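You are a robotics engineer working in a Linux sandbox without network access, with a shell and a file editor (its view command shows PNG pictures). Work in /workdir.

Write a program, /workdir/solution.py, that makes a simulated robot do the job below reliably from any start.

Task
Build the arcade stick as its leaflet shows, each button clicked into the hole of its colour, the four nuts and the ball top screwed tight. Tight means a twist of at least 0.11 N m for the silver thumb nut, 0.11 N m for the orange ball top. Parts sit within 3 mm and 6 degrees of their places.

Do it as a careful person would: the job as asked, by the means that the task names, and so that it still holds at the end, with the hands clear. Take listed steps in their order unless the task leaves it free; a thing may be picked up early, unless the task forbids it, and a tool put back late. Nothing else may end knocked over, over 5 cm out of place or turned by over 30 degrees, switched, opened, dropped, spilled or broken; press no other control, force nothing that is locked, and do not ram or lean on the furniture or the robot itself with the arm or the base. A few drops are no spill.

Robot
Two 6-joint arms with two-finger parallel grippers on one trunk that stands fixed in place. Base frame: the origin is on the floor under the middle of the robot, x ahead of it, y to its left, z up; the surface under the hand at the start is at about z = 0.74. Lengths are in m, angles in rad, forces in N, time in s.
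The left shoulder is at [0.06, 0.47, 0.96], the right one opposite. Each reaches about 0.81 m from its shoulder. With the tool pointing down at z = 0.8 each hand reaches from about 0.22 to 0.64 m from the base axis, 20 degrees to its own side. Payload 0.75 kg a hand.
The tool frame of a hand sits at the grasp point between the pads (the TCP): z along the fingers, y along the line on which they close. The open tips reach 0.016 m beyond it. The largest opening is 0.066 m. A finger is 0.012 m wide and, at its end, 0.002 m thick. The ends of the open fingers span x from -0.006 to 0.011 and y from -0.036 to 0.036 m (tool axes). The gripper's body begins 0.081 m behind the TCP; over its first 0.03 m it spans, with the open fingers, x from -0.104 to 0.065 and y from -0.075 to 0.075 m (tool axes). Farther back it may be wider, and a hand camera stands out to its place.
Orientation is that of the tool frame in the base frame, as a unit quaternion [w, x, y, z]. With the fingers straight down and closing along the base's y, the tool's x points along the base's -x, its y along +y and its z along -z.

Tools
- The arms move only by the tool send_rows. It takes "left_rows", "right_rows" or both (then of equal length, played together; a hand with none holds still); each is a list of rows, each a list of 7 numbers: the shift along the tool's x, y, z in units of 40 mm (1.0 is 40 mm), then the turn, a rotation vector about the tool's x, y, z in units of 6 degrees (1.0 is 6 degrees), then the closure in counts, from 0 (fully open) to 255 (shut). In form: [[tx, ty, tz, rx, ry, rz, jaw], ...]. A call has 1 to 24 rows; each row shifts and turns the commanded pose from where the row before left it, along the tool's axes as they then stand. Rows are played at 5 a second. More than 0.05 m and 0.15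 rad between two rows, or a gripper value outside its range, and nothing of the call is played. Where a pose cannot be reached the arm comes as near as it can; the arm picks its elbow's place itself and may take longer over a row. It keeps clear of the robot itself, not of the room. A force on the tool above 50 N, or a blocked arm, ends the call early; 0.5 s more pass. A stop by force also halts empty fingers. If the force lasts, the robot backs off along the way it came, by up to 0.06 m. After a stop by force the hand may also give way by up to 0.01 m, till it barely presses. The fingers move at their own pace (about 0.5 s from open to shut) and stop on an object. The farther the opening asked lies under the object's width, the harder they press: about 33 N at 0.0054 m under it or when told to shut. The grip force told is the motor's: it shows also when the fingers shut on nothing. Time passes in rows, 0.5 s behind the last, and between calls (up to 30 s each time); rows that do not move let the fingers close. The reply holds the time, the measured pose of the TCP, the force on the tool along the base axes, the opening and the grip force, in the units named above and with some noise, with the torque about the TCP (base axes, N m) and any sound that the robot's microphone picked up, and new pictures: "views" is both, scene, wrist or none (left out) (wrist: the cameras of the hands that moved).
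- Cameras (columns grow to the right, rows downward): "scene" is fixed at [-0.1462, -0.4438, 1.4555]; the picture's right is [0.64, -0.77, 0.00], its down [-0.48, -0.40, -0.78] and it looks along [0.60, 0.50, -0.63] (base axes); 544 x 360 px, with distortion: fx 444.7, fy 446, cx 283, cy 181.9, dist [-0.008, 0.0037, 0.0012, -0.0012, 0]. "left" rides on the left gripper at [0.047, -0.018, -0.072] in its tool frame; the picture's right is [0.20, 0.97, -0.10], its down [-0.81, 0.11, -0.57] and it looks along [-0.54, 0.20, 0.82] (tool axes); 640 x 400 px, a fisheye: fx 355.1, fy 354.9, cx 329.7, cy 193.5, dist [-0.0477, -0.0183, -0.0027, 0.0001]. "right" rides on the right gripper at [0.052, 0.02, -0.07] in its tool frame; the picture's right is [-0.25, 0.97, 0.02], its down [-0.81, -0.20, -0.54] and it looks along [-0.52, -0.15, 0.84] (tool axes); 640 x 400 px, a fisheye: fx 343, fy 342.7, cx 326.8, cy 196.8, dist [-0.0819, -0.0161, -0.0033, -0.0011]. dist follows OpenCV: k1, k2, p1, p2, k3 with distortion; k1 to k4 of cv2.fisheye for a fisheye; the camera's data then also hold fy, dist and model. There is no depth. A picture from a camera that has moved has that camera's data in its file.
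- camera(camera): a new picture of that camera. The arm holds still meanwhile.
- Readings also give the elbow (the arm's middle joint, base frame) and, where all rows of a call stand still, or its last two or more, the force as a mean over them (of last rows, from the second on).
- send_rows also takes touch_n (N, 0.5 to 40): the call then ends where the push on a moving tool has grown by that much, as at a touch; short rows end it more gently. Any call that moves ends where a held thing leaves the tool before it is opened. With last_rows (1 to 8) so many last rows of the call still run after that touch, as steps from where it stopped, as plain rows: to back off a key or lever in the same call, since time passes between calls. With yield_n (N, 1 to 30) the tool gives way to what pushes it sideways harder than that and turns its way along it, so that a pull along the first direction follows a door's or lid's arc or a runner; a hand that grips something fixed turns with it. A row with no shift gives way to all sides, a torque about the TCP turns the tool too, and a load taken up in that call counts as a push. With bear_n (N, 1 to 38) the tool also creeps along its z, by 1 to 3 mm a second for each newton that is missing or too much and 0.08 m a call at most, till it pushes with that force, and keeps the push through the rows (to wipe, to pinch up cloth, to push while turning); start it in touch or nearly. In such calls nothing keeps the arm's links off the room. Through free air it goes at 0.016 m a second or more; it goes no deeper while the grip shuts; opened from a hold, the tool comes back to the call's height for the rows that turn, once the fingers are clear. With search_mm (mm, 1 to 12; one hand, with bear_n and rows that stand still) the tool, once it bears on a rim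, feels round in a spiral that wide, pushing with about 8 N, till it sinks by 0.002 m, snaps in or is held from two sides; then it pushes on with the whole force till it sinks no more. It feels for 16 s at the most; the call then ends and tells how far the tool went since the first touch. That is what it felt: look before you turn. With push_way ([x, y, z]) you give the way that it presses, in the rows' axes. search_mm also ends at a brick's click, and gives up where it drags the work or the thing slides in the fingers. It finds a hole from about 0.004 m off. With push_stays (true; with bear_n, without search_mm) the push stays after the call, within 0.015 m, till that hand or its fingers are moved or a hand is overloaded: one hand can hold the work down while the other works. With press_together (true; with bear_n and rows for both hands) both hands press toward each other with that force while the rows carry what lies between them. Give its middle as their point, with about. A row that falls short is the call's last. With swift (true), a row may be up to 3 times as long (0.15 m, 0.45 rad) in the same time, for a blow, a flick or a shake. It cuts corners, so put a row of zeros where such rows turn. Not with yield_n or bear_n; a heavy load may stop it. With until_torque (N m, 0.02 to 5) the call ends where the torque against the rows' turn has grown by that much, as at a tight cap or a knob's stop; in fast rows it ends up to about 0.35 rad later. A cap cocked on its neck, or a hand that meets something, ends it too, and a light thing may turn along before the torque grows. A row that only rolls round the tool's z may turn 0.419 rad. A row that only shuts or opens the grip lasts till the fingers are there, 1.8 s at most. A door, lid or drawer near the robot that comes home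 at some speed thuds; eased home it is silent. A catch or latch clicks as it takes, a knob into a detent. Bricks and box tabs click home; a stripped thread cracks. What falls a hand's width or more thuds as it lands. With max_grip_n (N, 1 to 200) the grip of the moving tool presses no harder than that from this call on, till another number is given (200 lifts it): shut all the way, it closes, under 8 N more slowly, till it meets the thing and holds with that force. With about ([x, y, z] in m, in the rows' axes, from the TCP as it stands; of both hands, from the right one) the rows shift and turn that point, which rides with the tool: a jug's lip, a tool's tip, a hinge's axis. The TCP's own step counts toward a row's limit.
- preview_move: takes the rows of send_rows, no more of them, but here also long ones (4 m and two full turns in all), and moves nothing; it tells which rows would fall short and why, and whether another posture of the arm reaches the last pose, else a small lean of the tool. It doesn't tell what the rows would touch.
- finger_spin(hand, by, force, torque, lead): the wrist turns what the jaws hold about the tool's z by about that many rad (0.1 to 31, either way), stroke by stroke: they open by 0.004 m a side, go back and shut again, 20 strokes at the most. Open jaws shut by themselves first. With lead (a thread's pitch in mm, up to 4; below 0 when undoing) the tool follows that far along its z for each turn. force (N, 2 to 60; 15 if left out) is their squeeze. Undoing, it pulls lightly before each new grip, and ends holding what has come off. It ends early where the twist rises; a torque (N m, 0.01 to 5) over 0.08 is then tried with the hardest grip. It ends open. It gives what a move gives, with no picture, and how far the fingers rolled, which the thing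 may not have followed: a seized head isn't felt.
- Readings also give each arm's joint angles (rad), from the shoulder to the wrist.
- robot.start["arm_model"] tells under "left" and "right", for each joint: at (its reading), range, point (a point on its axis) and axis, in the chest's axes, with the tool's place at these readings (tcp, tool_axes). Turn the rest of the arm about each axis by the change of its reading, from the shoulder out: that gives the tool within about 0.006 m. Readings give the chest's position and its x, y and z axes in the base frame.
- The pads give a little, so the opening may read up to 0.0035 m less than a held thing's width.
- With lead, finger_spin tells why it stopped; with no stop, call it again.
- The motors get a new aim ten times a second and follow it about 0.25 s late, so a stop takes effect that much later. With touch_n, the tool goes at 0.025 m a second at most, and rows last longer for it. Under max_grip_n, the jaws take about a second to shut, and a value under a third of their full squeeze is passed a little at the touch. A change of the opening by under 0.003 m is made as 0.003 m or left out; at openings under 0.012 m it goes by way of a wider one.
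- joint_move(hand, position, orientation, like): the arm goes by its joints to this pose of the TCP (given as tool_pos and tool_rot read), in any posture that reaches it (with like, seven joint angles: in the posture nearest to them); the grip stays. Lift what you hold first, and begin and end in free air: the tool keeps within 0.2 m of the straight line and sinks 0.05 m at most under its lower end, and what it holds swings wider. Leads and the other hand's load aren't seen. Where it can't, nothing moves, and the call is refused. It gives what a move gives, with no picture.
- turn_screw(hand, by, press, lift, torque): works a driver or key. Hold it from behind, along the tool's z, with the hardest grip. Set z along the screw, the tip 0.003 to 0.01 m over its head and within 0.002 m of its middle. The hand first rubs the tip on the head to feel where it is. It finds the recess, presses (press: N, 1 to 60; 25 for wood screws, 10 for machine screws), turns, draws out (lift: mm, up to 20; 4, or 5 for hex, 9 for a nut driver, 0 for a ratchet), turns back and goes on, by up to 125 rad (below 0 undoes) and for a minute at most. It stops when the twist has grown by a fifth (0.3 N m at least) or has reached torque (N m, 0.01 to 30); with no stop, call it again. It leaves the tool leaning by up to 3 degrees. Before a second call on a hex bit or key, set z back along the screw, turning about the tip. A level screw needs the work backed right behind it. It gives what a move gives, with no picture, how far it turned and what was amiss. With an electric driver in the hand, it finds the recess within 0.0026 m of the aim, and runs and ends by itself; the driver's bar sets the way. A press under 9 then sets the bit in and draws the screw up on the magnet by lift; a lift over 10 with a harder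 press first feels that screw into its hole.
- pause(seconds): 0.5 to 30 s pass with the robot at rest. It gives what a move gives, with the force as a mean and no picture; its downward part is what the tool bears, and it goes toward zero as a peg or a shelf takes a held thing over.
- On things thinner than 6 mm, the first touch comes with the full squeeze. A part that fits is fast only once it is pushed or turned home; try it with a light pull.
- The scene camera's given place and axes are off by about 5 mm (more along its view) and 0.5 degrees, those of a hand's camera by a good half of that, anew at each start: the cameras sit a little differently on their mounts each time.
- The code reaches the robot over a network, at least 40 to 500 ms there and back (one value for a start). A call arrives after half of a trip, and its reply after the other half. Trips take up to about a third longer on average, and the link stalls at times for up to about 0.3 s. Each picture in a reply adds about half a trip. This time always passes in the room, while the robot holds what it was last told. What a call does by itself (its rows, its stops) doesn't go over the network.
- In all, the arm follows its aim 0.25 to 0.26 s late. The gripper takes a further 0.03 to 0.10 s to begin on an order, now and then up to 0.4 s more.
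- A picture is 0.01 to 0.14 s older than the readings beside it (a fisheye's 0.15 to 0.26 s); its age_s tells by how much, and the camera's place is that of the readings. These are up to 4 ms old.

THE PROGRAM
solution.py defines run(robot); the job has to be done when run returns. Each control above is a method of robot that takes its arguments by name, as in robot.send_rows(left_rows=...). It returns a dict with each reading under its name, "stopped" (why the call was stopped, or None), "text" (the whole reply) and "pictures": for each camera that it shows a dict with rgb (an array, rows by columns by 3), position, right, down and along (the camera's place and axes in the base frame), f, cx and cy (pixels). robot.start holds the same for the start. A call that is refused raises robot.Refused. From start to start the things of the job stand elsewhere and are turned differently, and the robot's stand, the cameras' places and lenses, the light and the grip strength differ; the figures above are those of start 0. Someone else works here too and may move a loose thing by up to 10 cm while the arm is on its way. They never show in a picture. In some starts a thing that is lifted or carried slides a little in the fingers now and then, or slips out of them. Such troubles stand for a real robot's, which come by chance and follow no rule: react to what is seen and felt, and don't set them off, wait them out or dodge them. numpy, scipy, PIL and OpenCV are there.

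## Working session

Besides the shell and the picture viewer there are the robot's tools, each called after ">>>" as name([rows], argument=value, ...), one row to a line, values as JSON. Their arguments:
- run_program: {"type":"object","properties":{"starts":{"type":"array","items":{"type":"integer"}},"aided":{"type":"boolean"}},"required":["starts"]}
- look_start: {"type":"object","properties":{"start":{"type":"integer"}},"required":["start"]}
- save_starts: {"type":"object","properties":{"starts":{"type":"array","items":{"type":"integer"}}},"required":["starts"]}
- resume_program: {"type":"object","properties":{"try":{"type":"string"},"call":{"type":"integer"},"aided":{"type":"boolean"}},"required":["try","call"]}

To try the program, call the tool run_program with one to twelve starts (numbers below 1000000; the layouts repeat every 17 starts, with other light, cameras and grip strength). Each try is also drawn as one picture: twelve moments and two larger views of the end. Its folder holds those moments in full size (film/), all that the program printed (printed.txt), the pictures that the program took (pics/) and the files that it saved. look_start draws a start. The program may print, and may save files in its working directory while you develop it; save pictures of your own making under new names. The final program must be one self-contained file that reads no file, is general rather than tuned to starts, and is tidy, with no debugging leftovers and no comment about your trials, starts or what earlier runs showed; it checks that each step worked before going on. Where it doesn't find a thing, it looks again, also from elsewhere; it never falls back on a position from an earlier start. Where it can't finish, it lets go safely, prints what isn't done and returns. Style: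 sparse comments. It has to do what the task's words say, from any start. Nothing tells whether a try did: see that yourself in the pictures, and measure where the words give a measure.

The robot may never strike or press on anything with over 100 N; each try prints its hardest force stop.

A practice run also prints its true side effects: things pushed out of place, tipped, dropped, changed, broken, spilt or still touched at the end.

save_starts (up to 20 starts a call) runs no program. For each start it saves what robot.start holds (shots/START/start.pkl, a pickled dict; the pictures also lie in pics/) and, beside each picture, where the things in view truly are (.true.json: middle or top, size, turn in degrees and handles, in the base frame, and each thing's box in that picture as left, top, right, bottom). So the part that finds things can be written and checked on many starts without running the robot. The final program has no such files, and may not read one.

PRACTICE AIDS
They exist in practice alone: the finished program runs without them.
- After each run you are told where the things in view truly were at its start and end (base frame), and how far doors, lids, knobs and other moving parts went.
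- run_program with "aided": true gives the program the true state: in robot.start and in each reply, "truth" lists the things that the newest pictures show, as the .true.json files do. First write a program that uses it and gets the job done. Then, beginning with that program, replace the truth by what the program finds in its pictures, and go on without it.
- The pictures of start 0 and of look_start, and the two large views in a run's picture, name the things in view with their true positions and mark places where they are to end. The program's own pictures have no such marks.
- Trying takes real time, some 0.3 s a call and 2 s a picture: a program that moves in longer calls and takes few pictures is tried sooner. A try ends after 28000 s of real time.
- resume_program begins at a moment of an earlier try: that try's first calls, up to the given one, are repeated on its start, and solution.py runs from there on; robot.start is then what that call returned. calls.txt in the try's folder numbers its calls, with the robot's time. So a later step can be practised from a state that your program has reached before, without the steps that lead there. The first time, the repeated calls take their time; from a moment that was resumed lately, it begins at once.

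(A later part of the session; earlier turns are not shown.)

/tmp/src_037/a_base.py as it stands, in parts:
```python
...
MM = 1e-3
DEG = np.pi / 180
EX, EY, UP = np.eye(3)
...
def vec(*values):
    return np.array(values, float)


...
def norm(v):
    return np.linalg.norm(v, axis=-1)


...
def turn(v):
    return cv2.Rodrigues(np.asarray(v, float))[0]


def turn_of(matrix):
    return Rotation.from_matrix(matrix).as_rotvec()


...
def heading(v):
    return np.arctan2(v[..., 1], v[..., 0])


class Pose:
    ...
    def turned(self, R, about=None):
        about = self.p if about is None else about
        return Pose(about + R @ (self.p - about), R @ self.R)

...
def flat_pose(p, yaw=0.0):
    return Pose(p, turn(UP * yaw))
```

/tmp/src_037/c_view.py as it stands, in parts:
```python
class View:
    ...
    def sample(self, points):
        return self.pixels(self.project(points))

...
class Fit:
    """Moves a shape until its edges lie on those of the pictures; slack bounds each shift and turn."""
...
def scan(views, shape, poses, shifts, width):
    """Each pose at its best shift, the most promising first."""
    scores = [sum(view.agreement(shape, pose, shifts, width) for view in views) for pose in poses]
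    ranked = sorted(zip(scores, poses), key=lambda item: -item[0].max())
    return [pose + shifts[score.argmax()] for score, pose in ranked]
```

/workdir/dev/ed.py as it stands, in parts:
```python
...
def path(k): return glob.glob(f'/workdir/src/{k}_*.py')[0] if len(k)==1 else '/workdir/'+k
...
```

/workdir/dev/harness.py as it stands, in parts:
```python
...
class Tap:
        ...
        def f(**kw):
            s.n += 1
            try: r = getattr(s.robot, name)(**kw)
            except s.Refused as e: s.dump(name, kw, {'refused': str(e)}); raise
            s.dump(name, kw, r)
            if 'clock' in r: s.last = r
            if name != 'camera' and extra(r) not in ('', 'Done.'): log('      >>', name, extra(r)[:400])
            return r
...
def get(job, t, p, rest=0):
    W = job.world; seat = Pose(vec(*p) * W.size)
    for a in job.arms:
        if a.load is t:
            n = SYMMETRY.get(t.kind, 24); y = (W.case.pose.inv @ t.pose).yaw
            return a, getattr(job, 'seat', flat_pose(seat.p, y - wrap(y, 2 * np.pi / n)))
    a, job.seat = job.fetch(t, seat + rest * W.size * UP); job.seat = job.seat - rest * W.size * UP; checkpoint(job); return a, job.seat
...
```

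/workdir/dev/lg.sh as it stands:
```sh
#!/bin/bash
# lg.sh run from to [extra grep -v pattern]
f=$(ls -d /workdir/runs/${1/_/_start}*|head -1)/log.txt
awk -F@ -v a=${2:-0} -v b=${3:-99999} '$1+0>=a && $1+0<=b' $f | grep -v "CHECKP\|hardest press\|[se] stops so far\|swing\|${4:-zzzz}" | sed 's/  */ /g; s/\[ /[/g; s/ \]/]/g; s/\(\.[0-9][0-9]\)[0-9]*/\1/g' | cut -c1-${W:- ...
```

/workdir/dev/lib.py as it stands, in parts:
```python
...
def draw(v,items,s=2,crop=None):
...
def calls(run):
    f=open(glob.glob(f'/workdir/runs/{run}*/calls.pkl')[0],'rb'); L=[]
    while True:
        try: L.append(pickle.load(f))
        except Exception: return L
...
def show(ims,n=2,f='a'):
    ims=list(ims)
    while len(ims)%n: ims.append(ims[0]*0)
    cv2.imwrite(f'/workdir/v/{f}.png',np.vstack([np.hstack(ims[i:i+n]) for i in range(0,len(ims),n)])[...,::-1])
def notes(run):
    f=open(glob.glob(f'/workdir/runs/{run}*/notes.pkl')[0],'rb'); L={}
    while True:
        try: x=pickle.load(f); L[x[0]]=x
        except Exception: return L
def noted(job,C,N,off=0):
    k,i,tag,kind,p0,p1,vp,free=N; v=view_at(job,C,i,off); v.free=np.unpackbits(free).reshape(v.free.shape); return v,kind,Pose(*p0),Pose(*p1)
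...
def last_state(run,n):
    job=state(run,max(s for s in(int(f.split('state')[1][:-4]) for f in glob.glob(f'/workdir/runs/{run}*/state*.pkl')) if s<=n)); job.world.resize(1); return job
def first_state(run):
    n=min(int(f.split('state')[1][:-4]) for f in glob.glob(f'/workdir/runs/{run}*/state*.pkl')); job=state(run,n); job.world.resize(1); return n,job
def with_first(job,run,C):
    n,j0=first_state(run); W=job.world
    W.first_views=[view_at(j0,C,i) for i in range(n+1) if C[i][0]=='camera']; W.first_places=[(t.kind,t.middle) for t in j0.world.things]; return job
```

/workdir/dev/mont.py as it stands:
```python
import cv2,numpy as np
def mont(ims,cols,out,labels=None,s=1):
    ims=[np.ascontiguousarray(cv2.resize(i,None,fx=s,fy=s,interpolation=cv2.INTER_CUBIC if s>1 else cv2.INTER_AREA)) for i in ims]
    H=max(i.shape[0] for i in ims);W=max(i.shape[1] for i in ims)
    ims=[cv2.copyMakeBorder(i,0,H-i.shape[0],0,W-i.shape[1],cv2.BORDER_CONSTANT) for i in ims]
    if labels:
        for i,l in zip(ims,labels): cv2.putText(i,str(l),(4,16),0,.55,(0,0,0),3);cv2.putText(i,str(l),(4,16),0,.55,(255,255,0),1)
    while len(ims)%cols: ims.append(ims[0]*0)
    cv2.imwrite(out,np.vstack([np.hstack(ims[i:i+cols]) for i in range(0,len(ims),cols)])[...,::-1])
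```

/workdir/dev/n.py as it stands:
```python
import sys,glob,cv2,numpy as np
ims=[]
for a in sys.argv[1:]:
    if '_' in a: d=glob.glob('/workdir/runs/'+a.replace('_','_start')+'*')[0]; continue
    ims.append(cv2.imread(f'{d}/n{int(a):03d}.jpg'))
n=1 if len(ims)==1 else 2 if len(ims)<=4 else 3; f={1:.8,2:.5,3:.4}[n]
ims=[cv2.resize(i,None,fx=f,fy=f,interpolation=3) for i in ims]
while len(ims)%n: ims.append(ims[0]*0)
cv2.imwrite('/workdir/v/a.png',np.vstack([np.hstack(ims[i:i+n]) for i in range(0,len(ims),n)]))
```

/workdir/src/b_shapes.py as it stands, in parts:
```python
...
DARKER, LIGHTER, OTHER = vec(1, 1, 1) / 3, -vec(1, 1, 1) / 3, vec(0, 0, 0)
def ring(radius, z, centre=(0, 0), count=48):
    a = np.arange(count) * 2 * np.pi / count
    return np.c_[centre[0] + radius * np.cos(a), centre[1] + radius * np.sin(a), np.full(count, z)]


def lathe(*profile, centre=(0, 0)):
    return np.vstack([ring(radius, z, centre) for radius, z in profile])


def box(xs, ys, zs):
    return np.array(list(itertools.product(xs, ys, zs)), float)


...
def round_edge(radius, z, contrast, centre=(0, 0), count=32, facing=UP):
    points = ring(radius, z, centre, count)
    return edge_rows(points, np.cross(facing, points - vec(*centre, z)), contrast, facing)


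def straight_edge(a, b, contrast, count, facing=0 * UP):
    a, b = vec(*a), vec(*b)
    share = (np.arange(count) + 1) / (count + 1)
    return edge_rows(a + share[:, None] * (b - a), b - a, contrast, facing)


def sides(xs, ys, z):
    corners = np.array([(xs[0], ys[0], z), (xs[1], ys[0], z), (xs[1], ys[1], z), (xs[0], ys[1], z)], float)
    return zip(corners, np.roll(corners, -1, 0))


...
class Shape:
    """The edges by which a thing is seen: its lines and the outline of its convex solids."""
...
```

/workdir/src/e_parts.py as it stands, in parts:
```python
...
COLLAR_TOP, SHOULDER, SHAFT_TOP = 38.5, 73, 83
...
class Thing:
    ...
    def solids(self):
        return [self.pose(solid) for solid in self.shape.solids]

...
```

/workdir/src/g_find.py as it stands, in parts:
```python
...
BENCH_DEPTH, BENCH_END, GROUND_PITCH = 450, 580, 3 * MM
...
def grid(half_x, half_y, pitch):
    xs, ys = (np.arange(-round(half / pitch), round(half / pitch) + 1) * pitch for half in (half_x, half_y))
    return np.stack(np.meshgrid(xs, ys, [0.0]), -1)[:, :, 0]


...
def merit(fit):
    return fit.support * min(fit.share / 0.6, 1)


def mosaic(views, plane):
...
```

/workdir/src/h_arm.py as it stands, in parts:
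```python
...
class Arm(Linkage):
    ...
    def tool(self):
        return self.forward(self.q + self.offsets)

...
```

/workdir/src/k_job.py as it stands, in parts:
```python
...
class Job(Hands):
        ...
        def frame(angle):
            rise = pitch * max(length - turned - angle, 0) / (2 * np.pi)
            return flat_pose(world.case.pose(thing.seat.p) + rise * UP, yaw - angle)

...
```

>>> run_program(starts=[123,125,126,149])

```text
start 123: the program ran to its end; ended at 1616 s after 815 calls; force stops 0; side effects: none; picture: runs/039_start123/film.png
truly, at the start (base frame, m): encoder board middle [0.483, -0.201, 0.755], turned 104.0 degrees; lever unit middle [0.536, -0.105, 0.781], turned 92.0 degrees; control panel middle [0.521, 0.335, 0.757], turned 176.0 degrees; shaft sleeve middle [0.322, -0.048, 0.757], turned 112.0 degrees; dust washer middle [0.35, 0.106, 0.751], turned -101.0 degrees; silver thumb nut middle [0.338, 0.215, 0.749], turned -63.0 degrees; silver thumb nut middle [0.293, 0.034, 0.749], turned -14.0 degrees; silver thumb nut middle [0.409, 0.221, 0.749], turned 106.0 degrees; silver thumb nut middle [0.38, 0.158, 0.749], turned -107.0 degrees; red arcade button middle [0.361, -0.054, 0.756], turned -108.0 degrees; red arcade button middle [0.387, -0.118, 0.756], turned 23.0 degrees; yellow arcade button middle [0.353, -0.172, 0.756], turned 44.0 degrees; yellow arcade button middle [0.482, -0.298, 0.748], turned 114.0 degrees; green arcade button middle [0.304, -0.26, 0.748], turned -9.0 degrees; green arcade button middle [0.365, -0.316, 0.748], turned 138.0 degrees; blue arcade button middle [0.361, 0.045, 0.756], turned 146.0 degrees
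truly, at the end (base frame, m): control panel middle [0.479, 0.101, 0.786], turned -104.0 degrees; shaft sleeve middle [0.497, 0.166, 0.798], turned 166.0 degrees; dust washer middle [0.496, 0.166, 0.788], turned -17.0 degrees; silver thumb nut middle [0.396, 0.016, 0.794], turned -113.0 degrees; silver thumb nut middle [0.513, -0.014, 0.794], turned -163.0 degrees; silver thumb nut middle [0.447, 0.215, 0.794], turned 33.0 degrees; silver thumb nut middle [0.564, 0.185, 0.794], turned -157.0 degrees; red arcade button middle [0.493, 0.117, 0.782], turned -106.0 degrees; red arcade button middle [0.459, 0.126, 0.782], turned 110.0 degrees; yellow arcade button middle [0.461, 0.091, 0.782], turned 74.0 degrees; yellow arcade button middle [0.496, 0.082, 0.782], turned 153.0 degrees; green arcade button middle [0.453, 0.058, 0.782], turned 155.0 degrees; green arcade button middle [0.487, 0.049, 0.782], turned 78.0 degrees; blue arcade button middle [0.475, 0.018, 0.782], turned 79.0 degrees; blue arcade button middle [0.441, 0.027, 0.782], turned -176.0 degrees; small start button middle [0.526, 0.057, 0.782], turned -47.0 degrees
Setback: the left arm: stopped in row 7 (left hand): the held thing left the tool; the commanded pose is now the measured one
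Setback: the left arm: stopped in row 13 (left hand): the held thing left the tool; the commanded pose is now the measured one
Setback: the left arm: stopped in row 15 (left hand): the held thing left the tool; the commanded pose is now the measured one
Setback: the left arm: stopped in row 5 (left hand): the held thing left the tool; the commanded pose is now the measured one
Setback: the white button did not go in

start 125: the program ran to its end; ended at 1257 s after 590 calls; force stops 0; side effects: none; picture: runs/039_start125/film.png
truly, at the start (base frame, m): encoder board middle [0.568, -0.277, 0.765], turned 70.0 degrees; lever unit middle [0.626, -0.15, 0.792], turned 128.0 degrees; control panel middle [0.52, 0.302, 0.767], turned 5.0 degrees; shaft sleeve middle [0.352, 0.267, 0.768], turned -55.0 degrees; dust washer middle [0.372, 0.038, 0.761], turned 75.0 degrees; silver thumb nut middle [0.342, 0.064, 0.759], turned -5.0 degrees; silver thumb nut middle [0.338, 0.182, 0.759], turned 134.0 degrees; silver thumb nut middle [0.499, 0.2, 0.759], turned -34.0 degrees; silver thumb nut middle [0.426, 0.112, 0.759], turned 142.0 degrees; red arcade button middle [0.488, -0.105, 0.766], turned 152.0 degrees; red arcade button middle [0.404, -0.14, 0.766], turned -69.0 degrees; yellow arcade button middle [0.303, -0.245, 0.766], turned -19.0 degrees; yellow arcade button middle [0.456, -0.365, 0.758], turned 31.0 degrees; green arcade button middle [0.286, -0.32, 0.758], turned 92.0 degrees; green arcade button middle [0.592, -0.361, 0.759], turned -12.0 degrees; blue arcade button middle [0.63, -0.236, 0.766], turned -137.0 degrees
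truly, at the end (base frame, m): encoder board middle [0.51, 0.013, 0.767], turned 88.0 degrees; lever unit middle [0.367, 0.013, 0.787], turned 51.0 degrees; control panel middle [0.52, 0.302, 0.767], turned 5.0 degrees; shaft sleeve middle [0.352, 0.267, 0.768], turned -55.0 degrees; silver thumb nut middle [0.499, 0.199, 0.759], turned -34.0 degrees; red arcade button middle [0.488, -0.105, 0.766], turned 152.0 degrees; red arcade button middle [0.404, -0.14, 0.766], turned -69.0 degrees; yellow arcade button middle [0.303, -0.245, 0.766], turned -19.0 degrees; yellow arcade button middle [0.456, -0.365, 0.758], turned 31.0 degrees; green arcade button middle [0.286, -0.32, 0.758], turned 92.0 degrees; green arcade button middle [0.592, -0.361, 0.759], turned -12.0 degrees; blue arcade button middle [0.63, -0.236, 0.766], turned -137.0 degrees; blue arcade button middle [0.34, -0.14, 0.766], turned 113.0 degrees; small start button middle [0.404, -0.277, 0.766], turned -114.0 degrees; orange ball top middle [0.323, -0.098, 0.768], turned 76.0 degrees; red plug middle [0.483, -0.691, 0.749], turned -6.0 degrees
Setback: the lever did not go in
Setback: the case is not where it was
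Setback: no loose lever was found
Setback: the lever did not go in
Setback: the lever did not go in
Setback: the lever is not where it was
Setback: no loose lever was found
Setback: no loose lever was found
Setback: no loose lever was found
Setback: no loose lever was found
Setback: no loose lever was found

start 126: the program ran to its end; ended at 1672 s after 876 calls; force stops 0; side effects: none; picture: runs/039_start126/film.png
truly, at the start (base frame, m): encoder board middle [0.542, -0.242, 0.771], turned -88.0 degrees; lever unit middle [0.585, -0.124, 0.798], turned -168.0 degrees; control panel middle [0.417, 0.321, 0.772], turned 180.0 degrees; shaft sleeve middle [0.317, -0.018, 0.773], turned 0.0 degrees; dust washer middle [0.309, 0.037, 0.766], turned -93.0 degrees; silver thumb nut middle [0.265, 0.131, 0.764], turned 76.0 degrees; silver thumb nut middle [0.266, 0.284, 0.764], turned 55.0 degrees; silver thumb nut middle [0.356, 0.077, 0.764], turned 20.0 degrees; silver thumb nut middle [0.353, 0.199, 0.764], turned 9.0 degrees; red arcade button middle [0.419, -0.292, 0.771], turned -2.0 degrees; red arcade button middle [0.271, 0.176, 0.771], turned -37.0 degrees; yellow arcade button middle [0.313, -0.142, 0.771], turned -132.0 degrees; yellow arcade button middle [0.445, -0.232, 0.771], turned -125.0 degrees; green arcade button middle [0.337, -0.262, 0.771], turned -109.0 degrees; green arcade button middle [0.34, -0.071, 0.771], turned -113.0 degrees; blue arcade button middle [0.279, -0.194, 0.771], turned 92.0 degrees
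truly, at the end (base frame, m): control panel middle [0.45, 0.066, 0.803], turned -88.0 degrees; shaft sleeve middle [0.448, 0.136, 0.816], turned 27.0 degrees; dust washer middle [0.448, 0.136, 0.805], turned -54.0 degrees; silver thumb nut middle [0.383, 0.171, 0.811], turned 48.0 degrees; silver thumb nut middle [0.391, -0.046, 0.811], turned 94.0 degrees; silver thumb nut middle [0.519, -0.041, 0.811], turned -14.0 degrees; silver thumb nut middle [0.511, 0.176, 0.811], turned -84.0 degrees; red arcade button middle [0.422, 0.084, 0.799], turned 92.0 degrees; red arcade button middle [0.459, 0.086, 0.799], turned -48.0 degrees; yellow arcade button middle [0.472, 0.051, 0.799], turned -106.0 degrees; yellow arcade button middle [0.435, 0.049, 0.799], turned -27.0 degrees; green arcade button middle [0.436, 0.014, 0.799], turned -10.0 degrees; green arcade button middle [0.474, 0.015, 0.799], turned -157.0 degrees; blue arcade button middle [0.434, -0.022, 0.799], turned 74.0 degrees; blue arcade button middle [0.471, -0.021, 0.799], turned -138.0 degrees; small start button middle [0.511, 0.034, 0.799], turned 36.0 degrees
Setback: the ball did not go in

start 149: the program ran to its end; ended at 2051 s after 1009 calls; force stops 0; side effects: none; picture: runs/039_start149/film.png
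truly, at the start (base frame, m): encoder board middle [0.538, -0.313, 0.758], turned -104.0 degrees; lever unit middle [0.644, -0.13, 0.784], turned -21.0 degrees; control panel middle [0.572, 0.24, 0.759], turned 160.0 degrees; shaft sleeve middle [0.324, -0.104, 0.76], turned 63.0 degrees; dust washer middle [0.394, 0.002, 0.753], turned -111.0 degrees; silver thumb nut middle [0.384, 0.109, 0.752], turned 146.0 degrees; silver thumb nut middle [0.357, 0.01, 0.752], turned -67.0 degrees; silver thumb nut middle [0.506, 0.147, 0.752], turned -44.0 degrees; silver thumb nut middle [0.428, 0.091, 0.752], turned -123.0 degrees; red arcade button middle [0.469, -0.408, 0.751], turned -106.0 degrees; red arcade button middle [0.375, -0.205, 0.758], turned -151.0 degrees; yellow arcade button middle [0.302, -0.166, 0.758], turned 35.0 degrees; yellow arcade button middle [0.421, -0.38, 0.751], turned -8.0 degrees; green arcade button middle [0.343, -0.358, 0.751], turned 66.0 degrees; green arcade button middle [0.262, -0.375, 0.751], turned 18.0 degrees; blue arcade button middle [0.301, -0.219, 0.758], turned -171.0 degrees
truly, at the end (base frame, m): control panel middle [0.527, -0.006, 0.788], turned -100.0 degrees; shaft sleeve middle [0.539, 0.061, 0.801], turned 110.0 degrees; dust washer middle [0.539, 0.061, 0.791], turned -66.0 degrees; silver thumb nut middle [0.45, -0.097, 0.796], turned 3.0 degrees; silver thumb nut middle [0.569, -0.118, 0.796], turned -101.0 degrees; silver thumb nut middle [0.605, 0.084, 0.796], turned -62.0 degrees; silver thumb nut middle [0.486, 0.106, 0.796], turned 159.0 degrees; red arcade button middle [0.505, 0.017, 0.785], turned -157.0 degrees; red arcade button middle [0.54, 0.011, 0.785], turned -59.0 degrees; yellow arcade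 button middle [0.51, -0.018, 0.785], turned -29.0 degrees; yellow arcade button middle [0.545, -0.024, 0.785], turned 106.0 degrees; green arcade button middle [0.539, -0.058, 0.785], turned -173.0 degrees; green arcade button middle [0.504, -0.051, 0.785], turned -87.0 degrees; blue arcade button middle [0.495, -0.084, 0.785], turned -109.0 degrees; blue arcade button middle [0.53, -0.09, 0.785], turned 114.0 degrees; small start button middle [0.577, -0.047, 0.785], turned -37.0 degrees
Setback: the nut is not where it was
```

```bash
cd /workdir; tail -qn1 runs/039*/log.txt; W=130 dev/lg.sh 039_125 40 330 'rej\|rose' | head -120
```

```text
815@1616 END [] 2423
590@1257 END ['lever', 'panel', 'nut', 'nut', 'nut', 'nut', 'red', 'red', 'yellow', 'yellow', 'green', 'green', 'blue', 'blue', 'white', 'sleeve', 'washer', 'ball'] 1385
876@1672 END [] 2836
1009@2051 END [] 3567
45@86 survey 20 0.97 [array([0.89, -0.28, 0.09, -3.05, 1.07, -3.49]), array([0.25, 0.04, 0.09, -1.56, 1.79, -0.2])]
45@86 LEG board right -24 True [562.05 -280.78 760.6] [512.57 6.95 762.35] 2.54
47@102 #1 refind board 0.85/0.78 [-0.57 0.44 0.35] [-0.1 -0.1 0.] 0.84
52@110 gripped board 28.2 29.24 [0.19 1.1 0.04]
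55@113 #2 hold board 0.76/0.83 [-0.22 -0.14 0.06] [0. -0. -0.1] 0.76 0.76
57@117 #3 hold board 0.83/0.83 [0.01 0.02 -0.05] [-0. 0. -0.1] 0.83 0.83
57@117 #4 work case 0.93/0.21 [-0.51 0.32 0.23] [0.1 0.1 0.1]
59@123 at [0.61 -0.91 3.53]
60@124 at [0.56 0.3 -0.58]
61@130 at [-1.8 -1.57 -7.68]
62@131 at [-0.34 -0.5 -8.86]
62@131 at [-0.34 -0.5 -8.86]
66@141 #5 work case 0.74/0.71 [-0.36 -0.59 -0.39] [-0.1 -0.1 -0.1]
66@141 #6 inspect board 0.85/1.00 [1.14 0.11 -0.88] [0.7 -0.8 0.4]
66@141 LEG lever right 16 False [620.99 -154.13 752.46] [394. -13. 752.6] 4.93
68@145 #7 refind lever 0.80/0.91 [0.19 0.26 -1.02] [-0.1 -0.1 -0.3] 0.80
74@156 gripped lever 50.0 50.69 [3.28 0.02 3.43]
77@159 #8 hold lever 0.77/0.72 [1.31 0.97 2.68] [0. -0.1 0.1] 0.76 0.74
79@165 #9 hold lever 0.54/0.72 [-0.47 0.23 0.41] [-0.1 -0.1 0.1] 0.54 0.54
79@165 bare 0.96 0.75
83@173 LEG lever left 8 True [393.72 -9.33 752.6] [523.42 111.32 757.31] 0.82
86@183 rivals 0.3 [(0.48, 9.7)]
86@183 #10 refind lever 0.48/1.00 [-7.61 -1.49 9.72] [-0.2 -0.3 -1.5] 0.47
92@193 gripped lever 50.3 50.69 [-0.51 0.01 1.5]
95@196 #11 hold lever 0.16/0.84 [1.15 -0.16 -0.16] [0. 0. -4.1] 0.16 0.17
97@201 #12 hold lever 0.37/0.85 [1.69 4.26 0.] [-5.4 1.6 -0.4] 0.11 0.36
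97@201 #13 work case 0.69/0.46 [-0.37 -0.24 -0.15] [0.1 0.1 0.]
99@206 at [-0.21 0.44 5.02]
100@207 at [0.37 0.27 1.15]
101@213 at [-0.21 0.36 0.92]
102@214 at [-0.16 0.48 5.08]
103@215 at [0.5 -0.53 1.18]
104@221 at [-0.05 1.31 1.14]
107@225 #14 hold lever 0.30/0.84 [1.32 3.68 -2.21] [-16. 2.3 -0.5] 0.12 0.29
107@225 #15 work case 0.71/0.47 [-0.01 -0.04 -0.11] [0. 0. 0.]
110@231 at [-0.17 0.72 2.63]
111@232 at [0.55 -0.19 1.15]
112@238 at [0.02 -0.77 1.25]
115@242 at [-0.05 0.91 2.33]
116@243 at [0.73 0.5 1.11]
117@249 at [0.59 0.51 1.22]
120@252 #16 hold lever 0.31/0.84 [1.32 3.49 -1.75] [-8.8 1.9 -0.5] 0.13 0.31
120@252 #17 work case 0.68/0.47 [-0.26 0.13 -0.21] [-0. 0. 0.]
123@259 at [-0.06 1.24 2.98]
124@260 at [0.66 0.29 1.28]
125@266 at [-0.19 -1.84 1.32]
128@270 at [-0.3 -1.02 4.]
129@271 at [-0.38 -0.85 1.31]
130@277 at [0.13 0.18 1.39]
131@278 SETBACK the lever did not go in
136@288 LEG lever left 8 True [385.6 -9.75 762.32] [522.67 111.22 756.97] 0.68
138@291 #18 refind lever 0.53/1.00 [0.15 -0.3 0.26] [-0.1 -0.1 0.8] 0.53
141@297 gripped lever 50.3 50.69 [-0.14 0.07 0.84]
144@300 #19 hold lever 0.10/0.84 [-0.08 -0.36 0.04] [-0. 0. 0.4] 0.10 0.16
146@305 #20 hold lever 0.37/0.84 [0.62 2.01 -4.27] [-20.8 2.3 0.3] 0.18 0.36
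146@305 #21 work case 0.48/0.32 [0.09 -0.08 0.63] [0.1 -0.3 0.1]
149@311 at [-0.32 2.36 1.71]
150@313 at [0.53 1.65 1.]
151@318 at [-0.05 1.03 0.88]
154@322 at [-0.11 0.24 2.58]
155@323 at [0.09 -1.09 1.36]
156@329 at [-0.14 -2.03 1.15]
159@332 #22 hold lever 0.26/0.85 [2.33 4.83 0.07] [-1.8 2.3 -2.8] 0.17 0.26
159@332 #23 work case 0.46/0.30 [0.07 -0.65 0.2] [-0. 0. 0.]
162@338 at [0.19 1.3 1.52]
163@340 at [0.08 -0.54 0.97]
164@345 at [-0.09 -0.82 1.1]
166@348 at [-0.38 -0.62 3.22]
167@349 at [0.07 0.03 0.79]
168@355 at [-0.1 0.07 0.92]
171@358 #24 hold lever 0.28/0.85 [2.91 6.52 1.89] [-0.2 2.1 -3.4] 0.18 0.27
171@358 #25 work case 0.44/0.31 [-0.07 -0.04 -0.23] [-0.1 -0. 0.1]
171@358 SETBACK the case is not where it was
221@459 review case 0.78 0.67 [-0.01 0.35 0.03]
221@459 review panel 0.91 0.85 [0.02 0.19 0.2]
221@459 fallen? lever []
221@459 looked around [] 19
221@459 SETBACK no loose lever was found
265@553 review case 0.79 0.72 [-0.43 -0.23 -0.86]
265@553 review panel 0.89 0.85 [-0.04 0.32 -0.06]
265@553 fallen? lever []
265@553 looked around [('lever', [389.0, -17.0, 753.0], 8)] 20
265@553 LEG lever left 8 True [383.42 -10.06 752.29] [522.4 110.63 756.85] 0.71
267@566 rivals 0.42 [(0.55, 15.7)]
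267@566 #26 refind lever 0.55/1.00 [0.75 0.46 15.71] [-0.2 -0.3 3.4] 0.55
273@576 gripped lever 50.0 50.69 [0.39 -0.04 -0.95]
276@579 #27 hold lever 0.31/0.83 [2.74 -0.68 1.15] [-0.1 -0.1 -0.3] 0.30 0.29
278@584 #28 hold lever 0.42/0.86 [2.7 3.9 1.91] [-10.3 2.8 -1.8] 0.12 0.41
278@584 #29 work case 0.67/0.47 [0.12 -0.06 0.21] [0.2 0. 0.1]
280@589 at [5.6 1.25 16.92]
281@591 at [5.75 -0.54 16.42]
282@596 at [3.9 -0.29 16.5]
284@599 at [3.92 -0.73 16.33]
285@601 at [3.44 -4.83 15.15]
286@606 at [-1.65 0.41 3.79]
289@610 #30 hold lever 0.57/0.85 [2.38 2.96 -0.97] [-7.7 2.9 -0.3] 0.24 0.57
289@610 #31 work case 0.65/0.45 [-0.89 0.52 -0.31] [0. 0. 0.4]
292@616 at [0.09 -0.89 4.05]
293@618 at [0.43 -0.13 3.21]
294@623 at [0.56 0.63 2.12]
296@626 at [-0.11 0.55 3.61]
297@627 at [0.35 0.56 2.22]
298@633 at [0.43 1.54 2.01]
301@636 #32 hold lever 0.66/0.85 [-1.27 -1.25 -5.1] [-12.4 0.2 1.8] 0.40 0.66
301@636 #33 work case 0.68/0.42 [-0.24 -0.2 0.73] [-0. -0.1 0.]
304@645 at [-14.64 14.09 1.85]
305@648 at [-14.69 11.41 8.2]
306@654 at [0.94 0.53 -0.17]
309@660 at [-18.05 15.41 0.65]
310@665 at [-17.77 15.43 0.47]
311@670 at [3.87 -0.4 5.9]
312@672 SETBACK the lever did not go in
317@684 LEG lever left 8 True [386.6 -16.77 768.] [520.84 111. 757.66] 0.70
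319@686 rivals 0.28 [(0.4, -2.1)]
319@686 #34 refind lever 0.40/0.93 [4.56 5.7 -2.06] [-0.1 0. -8.9] 0.40
323@694 gripped lever 50.0 50.69 [1.61 0.13 1.81]
326@697 #35 hold lever 0.33/0.83 [1.67 -0.99 0.3] [0. -0. -0.3] 0.33 0.35
328@702 #36 hold lever 0.34/0.84 [0.5 -1.74 0.35] [0. -0. -0.4] 0.34 0.34
328@702 #37 work case 0.65/0.45 [-7.01 4.49 -0.27] [-0.1 0.1 3.]
330@707 at [4.38 -0.21 15.54]
```

```bash
cd /workdir && python3 dev/n.py 039_125 7 8 9 10 11 12
```

```text
(no output)
```

View /workdir/v/a.png

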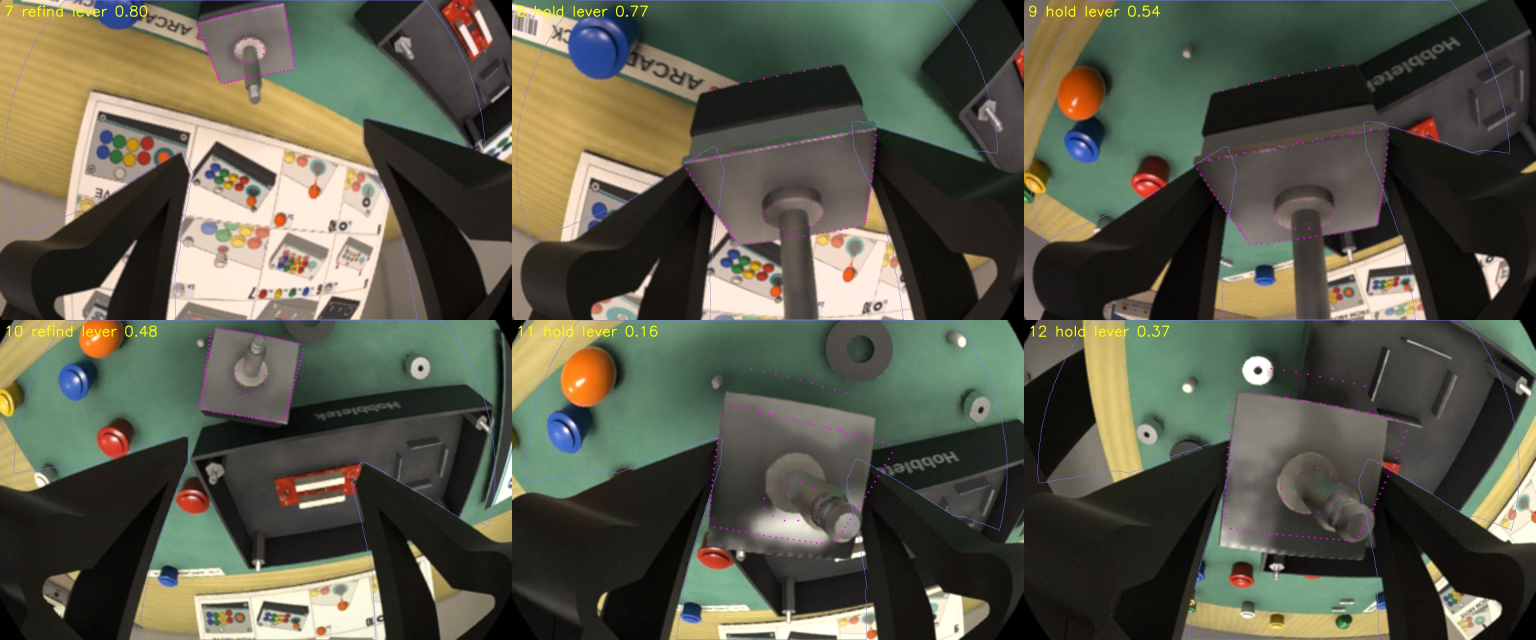

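```bash
cd /workdir/dev && export OMP_NUM_THREADS=1 && cat > /tmp/t1.py <<'E'
import sys; sys.path.insert(0,'/workdir/dev')
from lib import *
run='039_start125'; C=calls(run); job=with_first(last_state(run,66),run,C); W=job.world
plane=grid(.12,.12,.0005)+vec(.394,-.013,W.level)
im=mosaic(W.first_views,plane).clip(0,255).astype(np.uint8).copy()
N=notes(run); v,k,p0,p1=noted(job,C,N[10])
def px(P): return ((P[:,:2]-plane[0,0,:2])/.0005).astype(np.int32)
cv2.polylines(im,[cv2.convexHull(px(p0(W.shapes['lever'].solids[0])))],True,(255,0,255))
g=W.ground; ratio=(W.bare/(W.seen+1e-9)); 
mp=((plane[...,:2]-g[0,0,:2])/GROUND_PITCH).astype(np.float32)
r=cv2.remap(ratio.astype(np.float32),mp,None,0); r=np.dstack([r,r,(r>.78)*r])*255
v9=noted(job,C,N[9])[0]
im3=v9.sample(plane)[0].clip(0,255).astype(np.uint8).copy(); cv2.polylines(im3,[cv2.convexHull(px(p0(W.shapes['lever'].solids[0])))],True,(255,0,255))
show([im,r.astype(np.uint8),im3],3)
for i in range(79,86):
    n,kw,r=C[i]; print(i,n,[np.round(r.get(k,0),3) for k in('right_tool_pos','right_force','right_width')])
E
python3 /tmp/t1.py
```

```text
79 camera [np.int64(0), np.int64(0), np.int64(0)]
80 send_rows [array([0.4 , 0.  , 0.81]), array([-7.6, -8.6, 12.4]), np.float64(0.05)]
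81 send_rows [array([ 0.39, -0.  ,  0.79]), array([ 0.1,  5.7, 13.6]), np.float64(0.05)]
82 send_rows [array([ 0.39, -0.  ,  0.79]), array([-1.4,  3.1, 18.9]), np.float64(0.05)]
83 send_rows [array([ 0.4 , -0.01,  0.81]), array([ 0.9,  0.7, -5. ]), np.float64(0.059)]
84 send_rows [array([ 0.34, -0.47,  0.97]), array([ 2.5,  0. , -0.2]), np.float64(0.059)]
85 send_rows [array([ 0.34, -0.47,  0.97]), array([ 2.8,  0.1, -1.3]), np.float64(0.059)]
```

View /workdir/v/a.png

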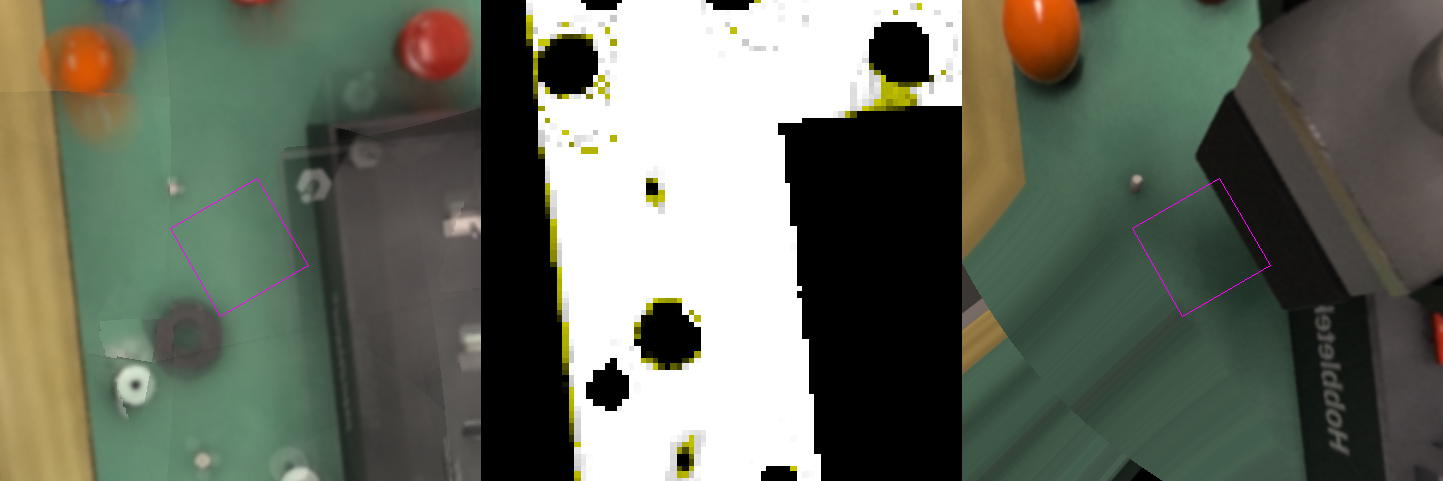

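```bash
cd /workdir/dev && export OMP_NUM_THREADS=1 && cat > /tmp/t2.py <<'E'
import sys; sys.path.insert(0,'/workdir/dev')
from lib import *
run='039_start125'; C=calls(run); job=with_first(last_state(run,66),run,C); W=job.world; N=notes(run); sh=W.shapes['lever']; ims=[]
for k in (10,18,26,34):
    v,kind,p0,p1=noted(job,C,N[k]); t0=time.time()
    seeds=[p0.turned(turn(ax*0.35),p0(sh.middle)) for ax in ring(1,0,count=6)]
    pitch=2*MM
    cands=scan([v],sh,seeds,grid(12*MM,12*MM,pitch).reshape(-1,3)+UP*8*MM,.8*pitch)[:3]
    fs=[Fit([v],sh,p,[5*MM,5*MM,5*MM,.2,.2,.1],(12,8,5,3,2)) for p in cands]; f=max(fs,key=merit)
    print(k,[round(merit(f),2) for f in fs],f.pose.tilt/DEG,(f.pose(sh.middle)-p0(sh.middle))/MM,time.time()-t0); ims.append(draw(v,[(sh,f.pose)],2,(f.pose(sh.middle),125)))
for k in (11,12,14,19,20,27,28,35):
    v,kind,p0,p1=noted(job,C,N[k]); frame=flat_pose(p0(vec(0,0,23)*W.size),heading(v.tool.R[:,1])); t0=time.time()
    fs=[Fit([v],sh,p0.turned(turn(frame.R[:,0]*a),frame.p),[.5*MM,5*MM,5*MM,.2,.01,.05],(24,16,10,6,4,2),frame) for a in (-.6,-.3,.3,.6)]; f=max(fs,key=merit)
    print(k,[round(merit(f),2) for f in fs],turn_of(f.pose.R@p0.R.T)/DEG,(f.pose(sh.middle)-p0(sh.middle))/MM,time.time()-t0)
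    if k in(11,27): ims.append(draw(v,[(sh,f.pose)],2,(f.pose(sh.middle),125)))
show(ims,3)
E
python3 /tmp/t2.py
```

```text
10 [0.89, 0.89, 0.89] 34.42693540260804 [-12.62   1.42   5.29] 0.02988910675048828
18 [0.92, 0.92, 0.92] 31.07046116839347 [-4.11  2.03 -4.37] 0.02802562713623047
26 [0.91, 0.91, 0.91] 29.773909390748823 [-1.3   1.67  5.56] 0.028739452362060547
34 [0.4, 0.42, 0.34] 6.259390488653876 [ 3.75  4.99 -2.66] 0.029243946075439453
11 [0.64, 0.64, 0.16, 0.12] [-18.56 -30.84  -0.2 ] [-5.24  3.88 -3.25] 0.04694843292236328
12 [0.68, 0.68, 0.15, 0.21] [-35.77   2.77   0.15] [ 1.09  6.42 -3.42] 0.04629230499267578
14 [0.69, 0.69, 0.1, np.float64(0.1)] [-36.36   3.62  -0.36] [ 1.38  6.51 -3.55] 0.04588007926940918
19 [0.63, 0.63, 0.14, np.float64(0.1)] [-15.48 -28.32   0.09] [-4.11  2.9  -3.73] 0.04653048515319824
20 [0.73, 0.73, 0.18, 0.13] [-31.     2.52   1.32] [ 0.74  3.77 -4.62] 0.04553675651550293
27 [0.63, 0.63, 0.27, 0.09] [-14.77 -28.08   0.05] [-2.22  1.7  -9.31] 0.04524707794189453
28 [0.73, 0.73, 0.34, 0.32] [-32.12   2.72  -0.06] [ 1.25  4.48 -9.08] 0.045566558837890625
35 [0.15, 0.13, 0.2, np.float64(0.51)] [20.06 23.58  0.12] [-4.5   4.   11.26] 0.04816699028015137
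```

View /workdir/v/a.png

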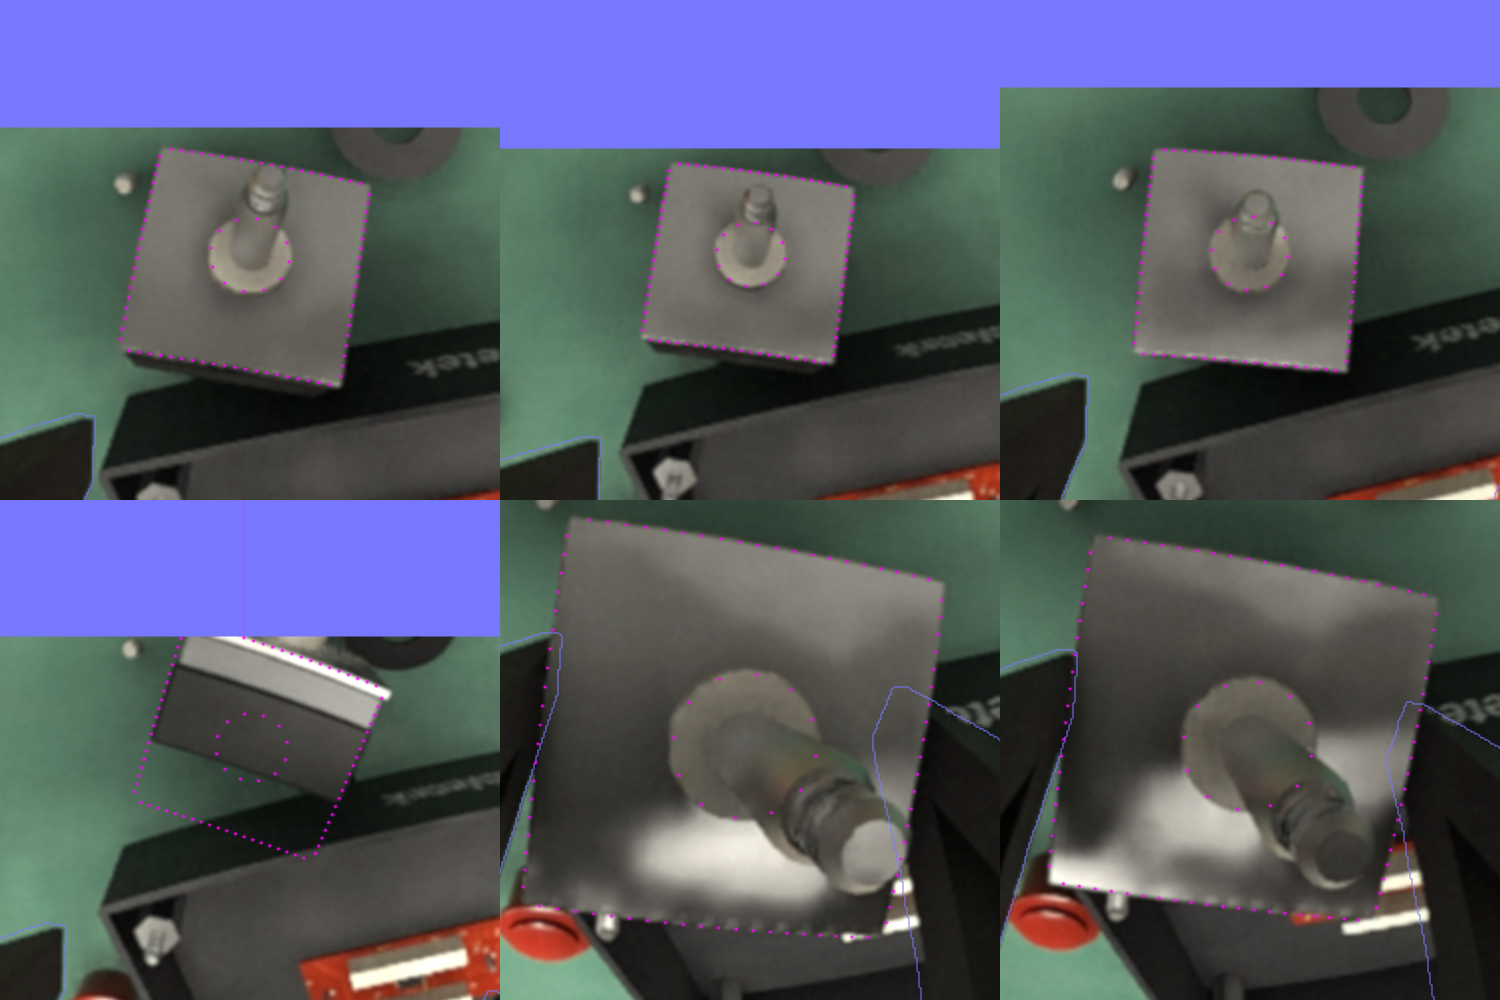

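```bash
cd /workdir/dev && export OMP_NUM_THREADS=1 && cat > /tmp/t3.py <<'E'
import sys; sys.path.insert(0,'/workdir/dev')
from lib import *
def lever2(size):
    solids = [box((-26, 26), (-26, 26), (0, 33.5)), lathe((4.5, 33.5), (4.5, SHOULDER)), lathe((3, SHOULDER), (3, SHAFT_TOP))]
    top=[straight_edge(a,b,OTHER,16,UP) for a,b in sides((-26,26),(-26,26),33.5)]
    return Shape(size, solids, [round_edge(9, COLLAR_TOP, LIGHTER, count=12), *top],OTHER)
ims=[]
for run in sorted(glob.glob('/workdir/runs/03[6-9]*')):
    run=run.split('/')[-1]; C=calls(run); n,job=first_state(run); W=job.world; N=notes(run); s1=W.shapes['lever']; s2=lever2(W.size); out=[]
    for k,x in N.items():
        if x[3]!='lever' or run=='039_start125' and k>9 or len(out)>4: continue
        v,kind,p0,p1=noted(job,C,x)
        sl=[3*MM,3*MM,.5*MM if x[2]=='refind' else 3*MM,.005,.005,.1]
        f1,f2=(Fit([v],s,p1,sl,(8,5,3,2)) for s in(s1,s2))
        out.append(f'{x[2][:3]} {merit(f1):.2f}>{merit(f2):.2f} {norm(f1.pose.p-f2.pose.p)/MM:.1f}')
        if run in('039_start125','039_start149') and len(ims)<8: ims.append(draw(v,[(s2,f2.pose)],1.5,(f2.pose(s1.middle),125)))
    print(run[:3],run[-3:],' | '.join(out))
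show(ims,4)
E
python3 /tmp/t3.py
```

```text
036 116 ref 0.75>0.73 0.2 | hol 0.77>0.71 0.1 | hol 0.60>0.49 0.5 | ref 0.13>0.11 1.1 | ref 0.91>0.91 0.2
036 128 ref 0.87>0.76 0.0 | hol 0.72>0.60 0.2 | hol 0.79>0.73 0.1 | ref 0.83>0.83 0.2 | hol 0.67>0.59 0.3
037 120 ref 0.83>0.82 0.1 | hol 0.76>0.73 0.2 | hol 0.72>0.65 0.2 | ref 0.76>0.73 0.2 | hol 0.61>0.65 0.2
037 130 ref 0.59>0.62 0.0 | hol 0.61>0.61 0.1 | hol 0.80>0.83 0.0 | ins 0.57>0.59 0.1
037 135 ref 0.84>0.73 0.7 | hol 0.81>0.82 0.3 | hol 0.76>0.78 0.3 | ins 0.74>0.65 0.6
037 145 ref 0.88>0.87 0.4 | hol 0.69>0.70 0.1 | hol 0.74>0.72 0.2 | ref 0.88>0.87 0.2 | hol 0.66>0.66 0.1
038 122 ref 0.89>0.82 0.2 | hol 0.80>0.75 0.3 | hol 0.64>0.75 1.9 | ins 0.84>0.72 0.3
038 124 ref 0.81>0.75 0.1 | hol 0.67>0.67 0.2 | hol 0.69>0.72 0.2 | ins 0.88>0.81 0.5
038 132 ref 0.81>0.75 0.1 | hol 0.74>0.74 0.3 | hol 0.64>0.62 0.5 | ins 0.72>0.55 0.6
038 133 ref 0.81>0.78 0.1 | hol 0.69>0.67 0.2 | hol 0.76>0.74 0.5 | ref 0.89>0.89 0.3 | hol 0.68>0.57 0.3
039 123 ref 0.86>0.83 0.1 | hol 0.70>0.62 0.2 | hol 0.67>0.63 0.2 | ref 0.91>0.91 0.3 | hol 0.69>0.67 0.1
039 125 ref 0.82>0.78 0.1 | hol 0.74>0.71 0.2 | hol 0.55>0.63 0.2
039 126 ref 0.82>0.79 0.0 | hol 0.53>0.59 0.1 | hol 0.57>0.60 0.2 | ref 0.86>0.89 0.0 | hol 0.63>0.54 0.1
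039 149 ref 0.79>0.75 0.2 | hol 0.70>0.68 0.7 | hol 0.74>0.71 0.4 | ins 0.78>0.71 0.8
```

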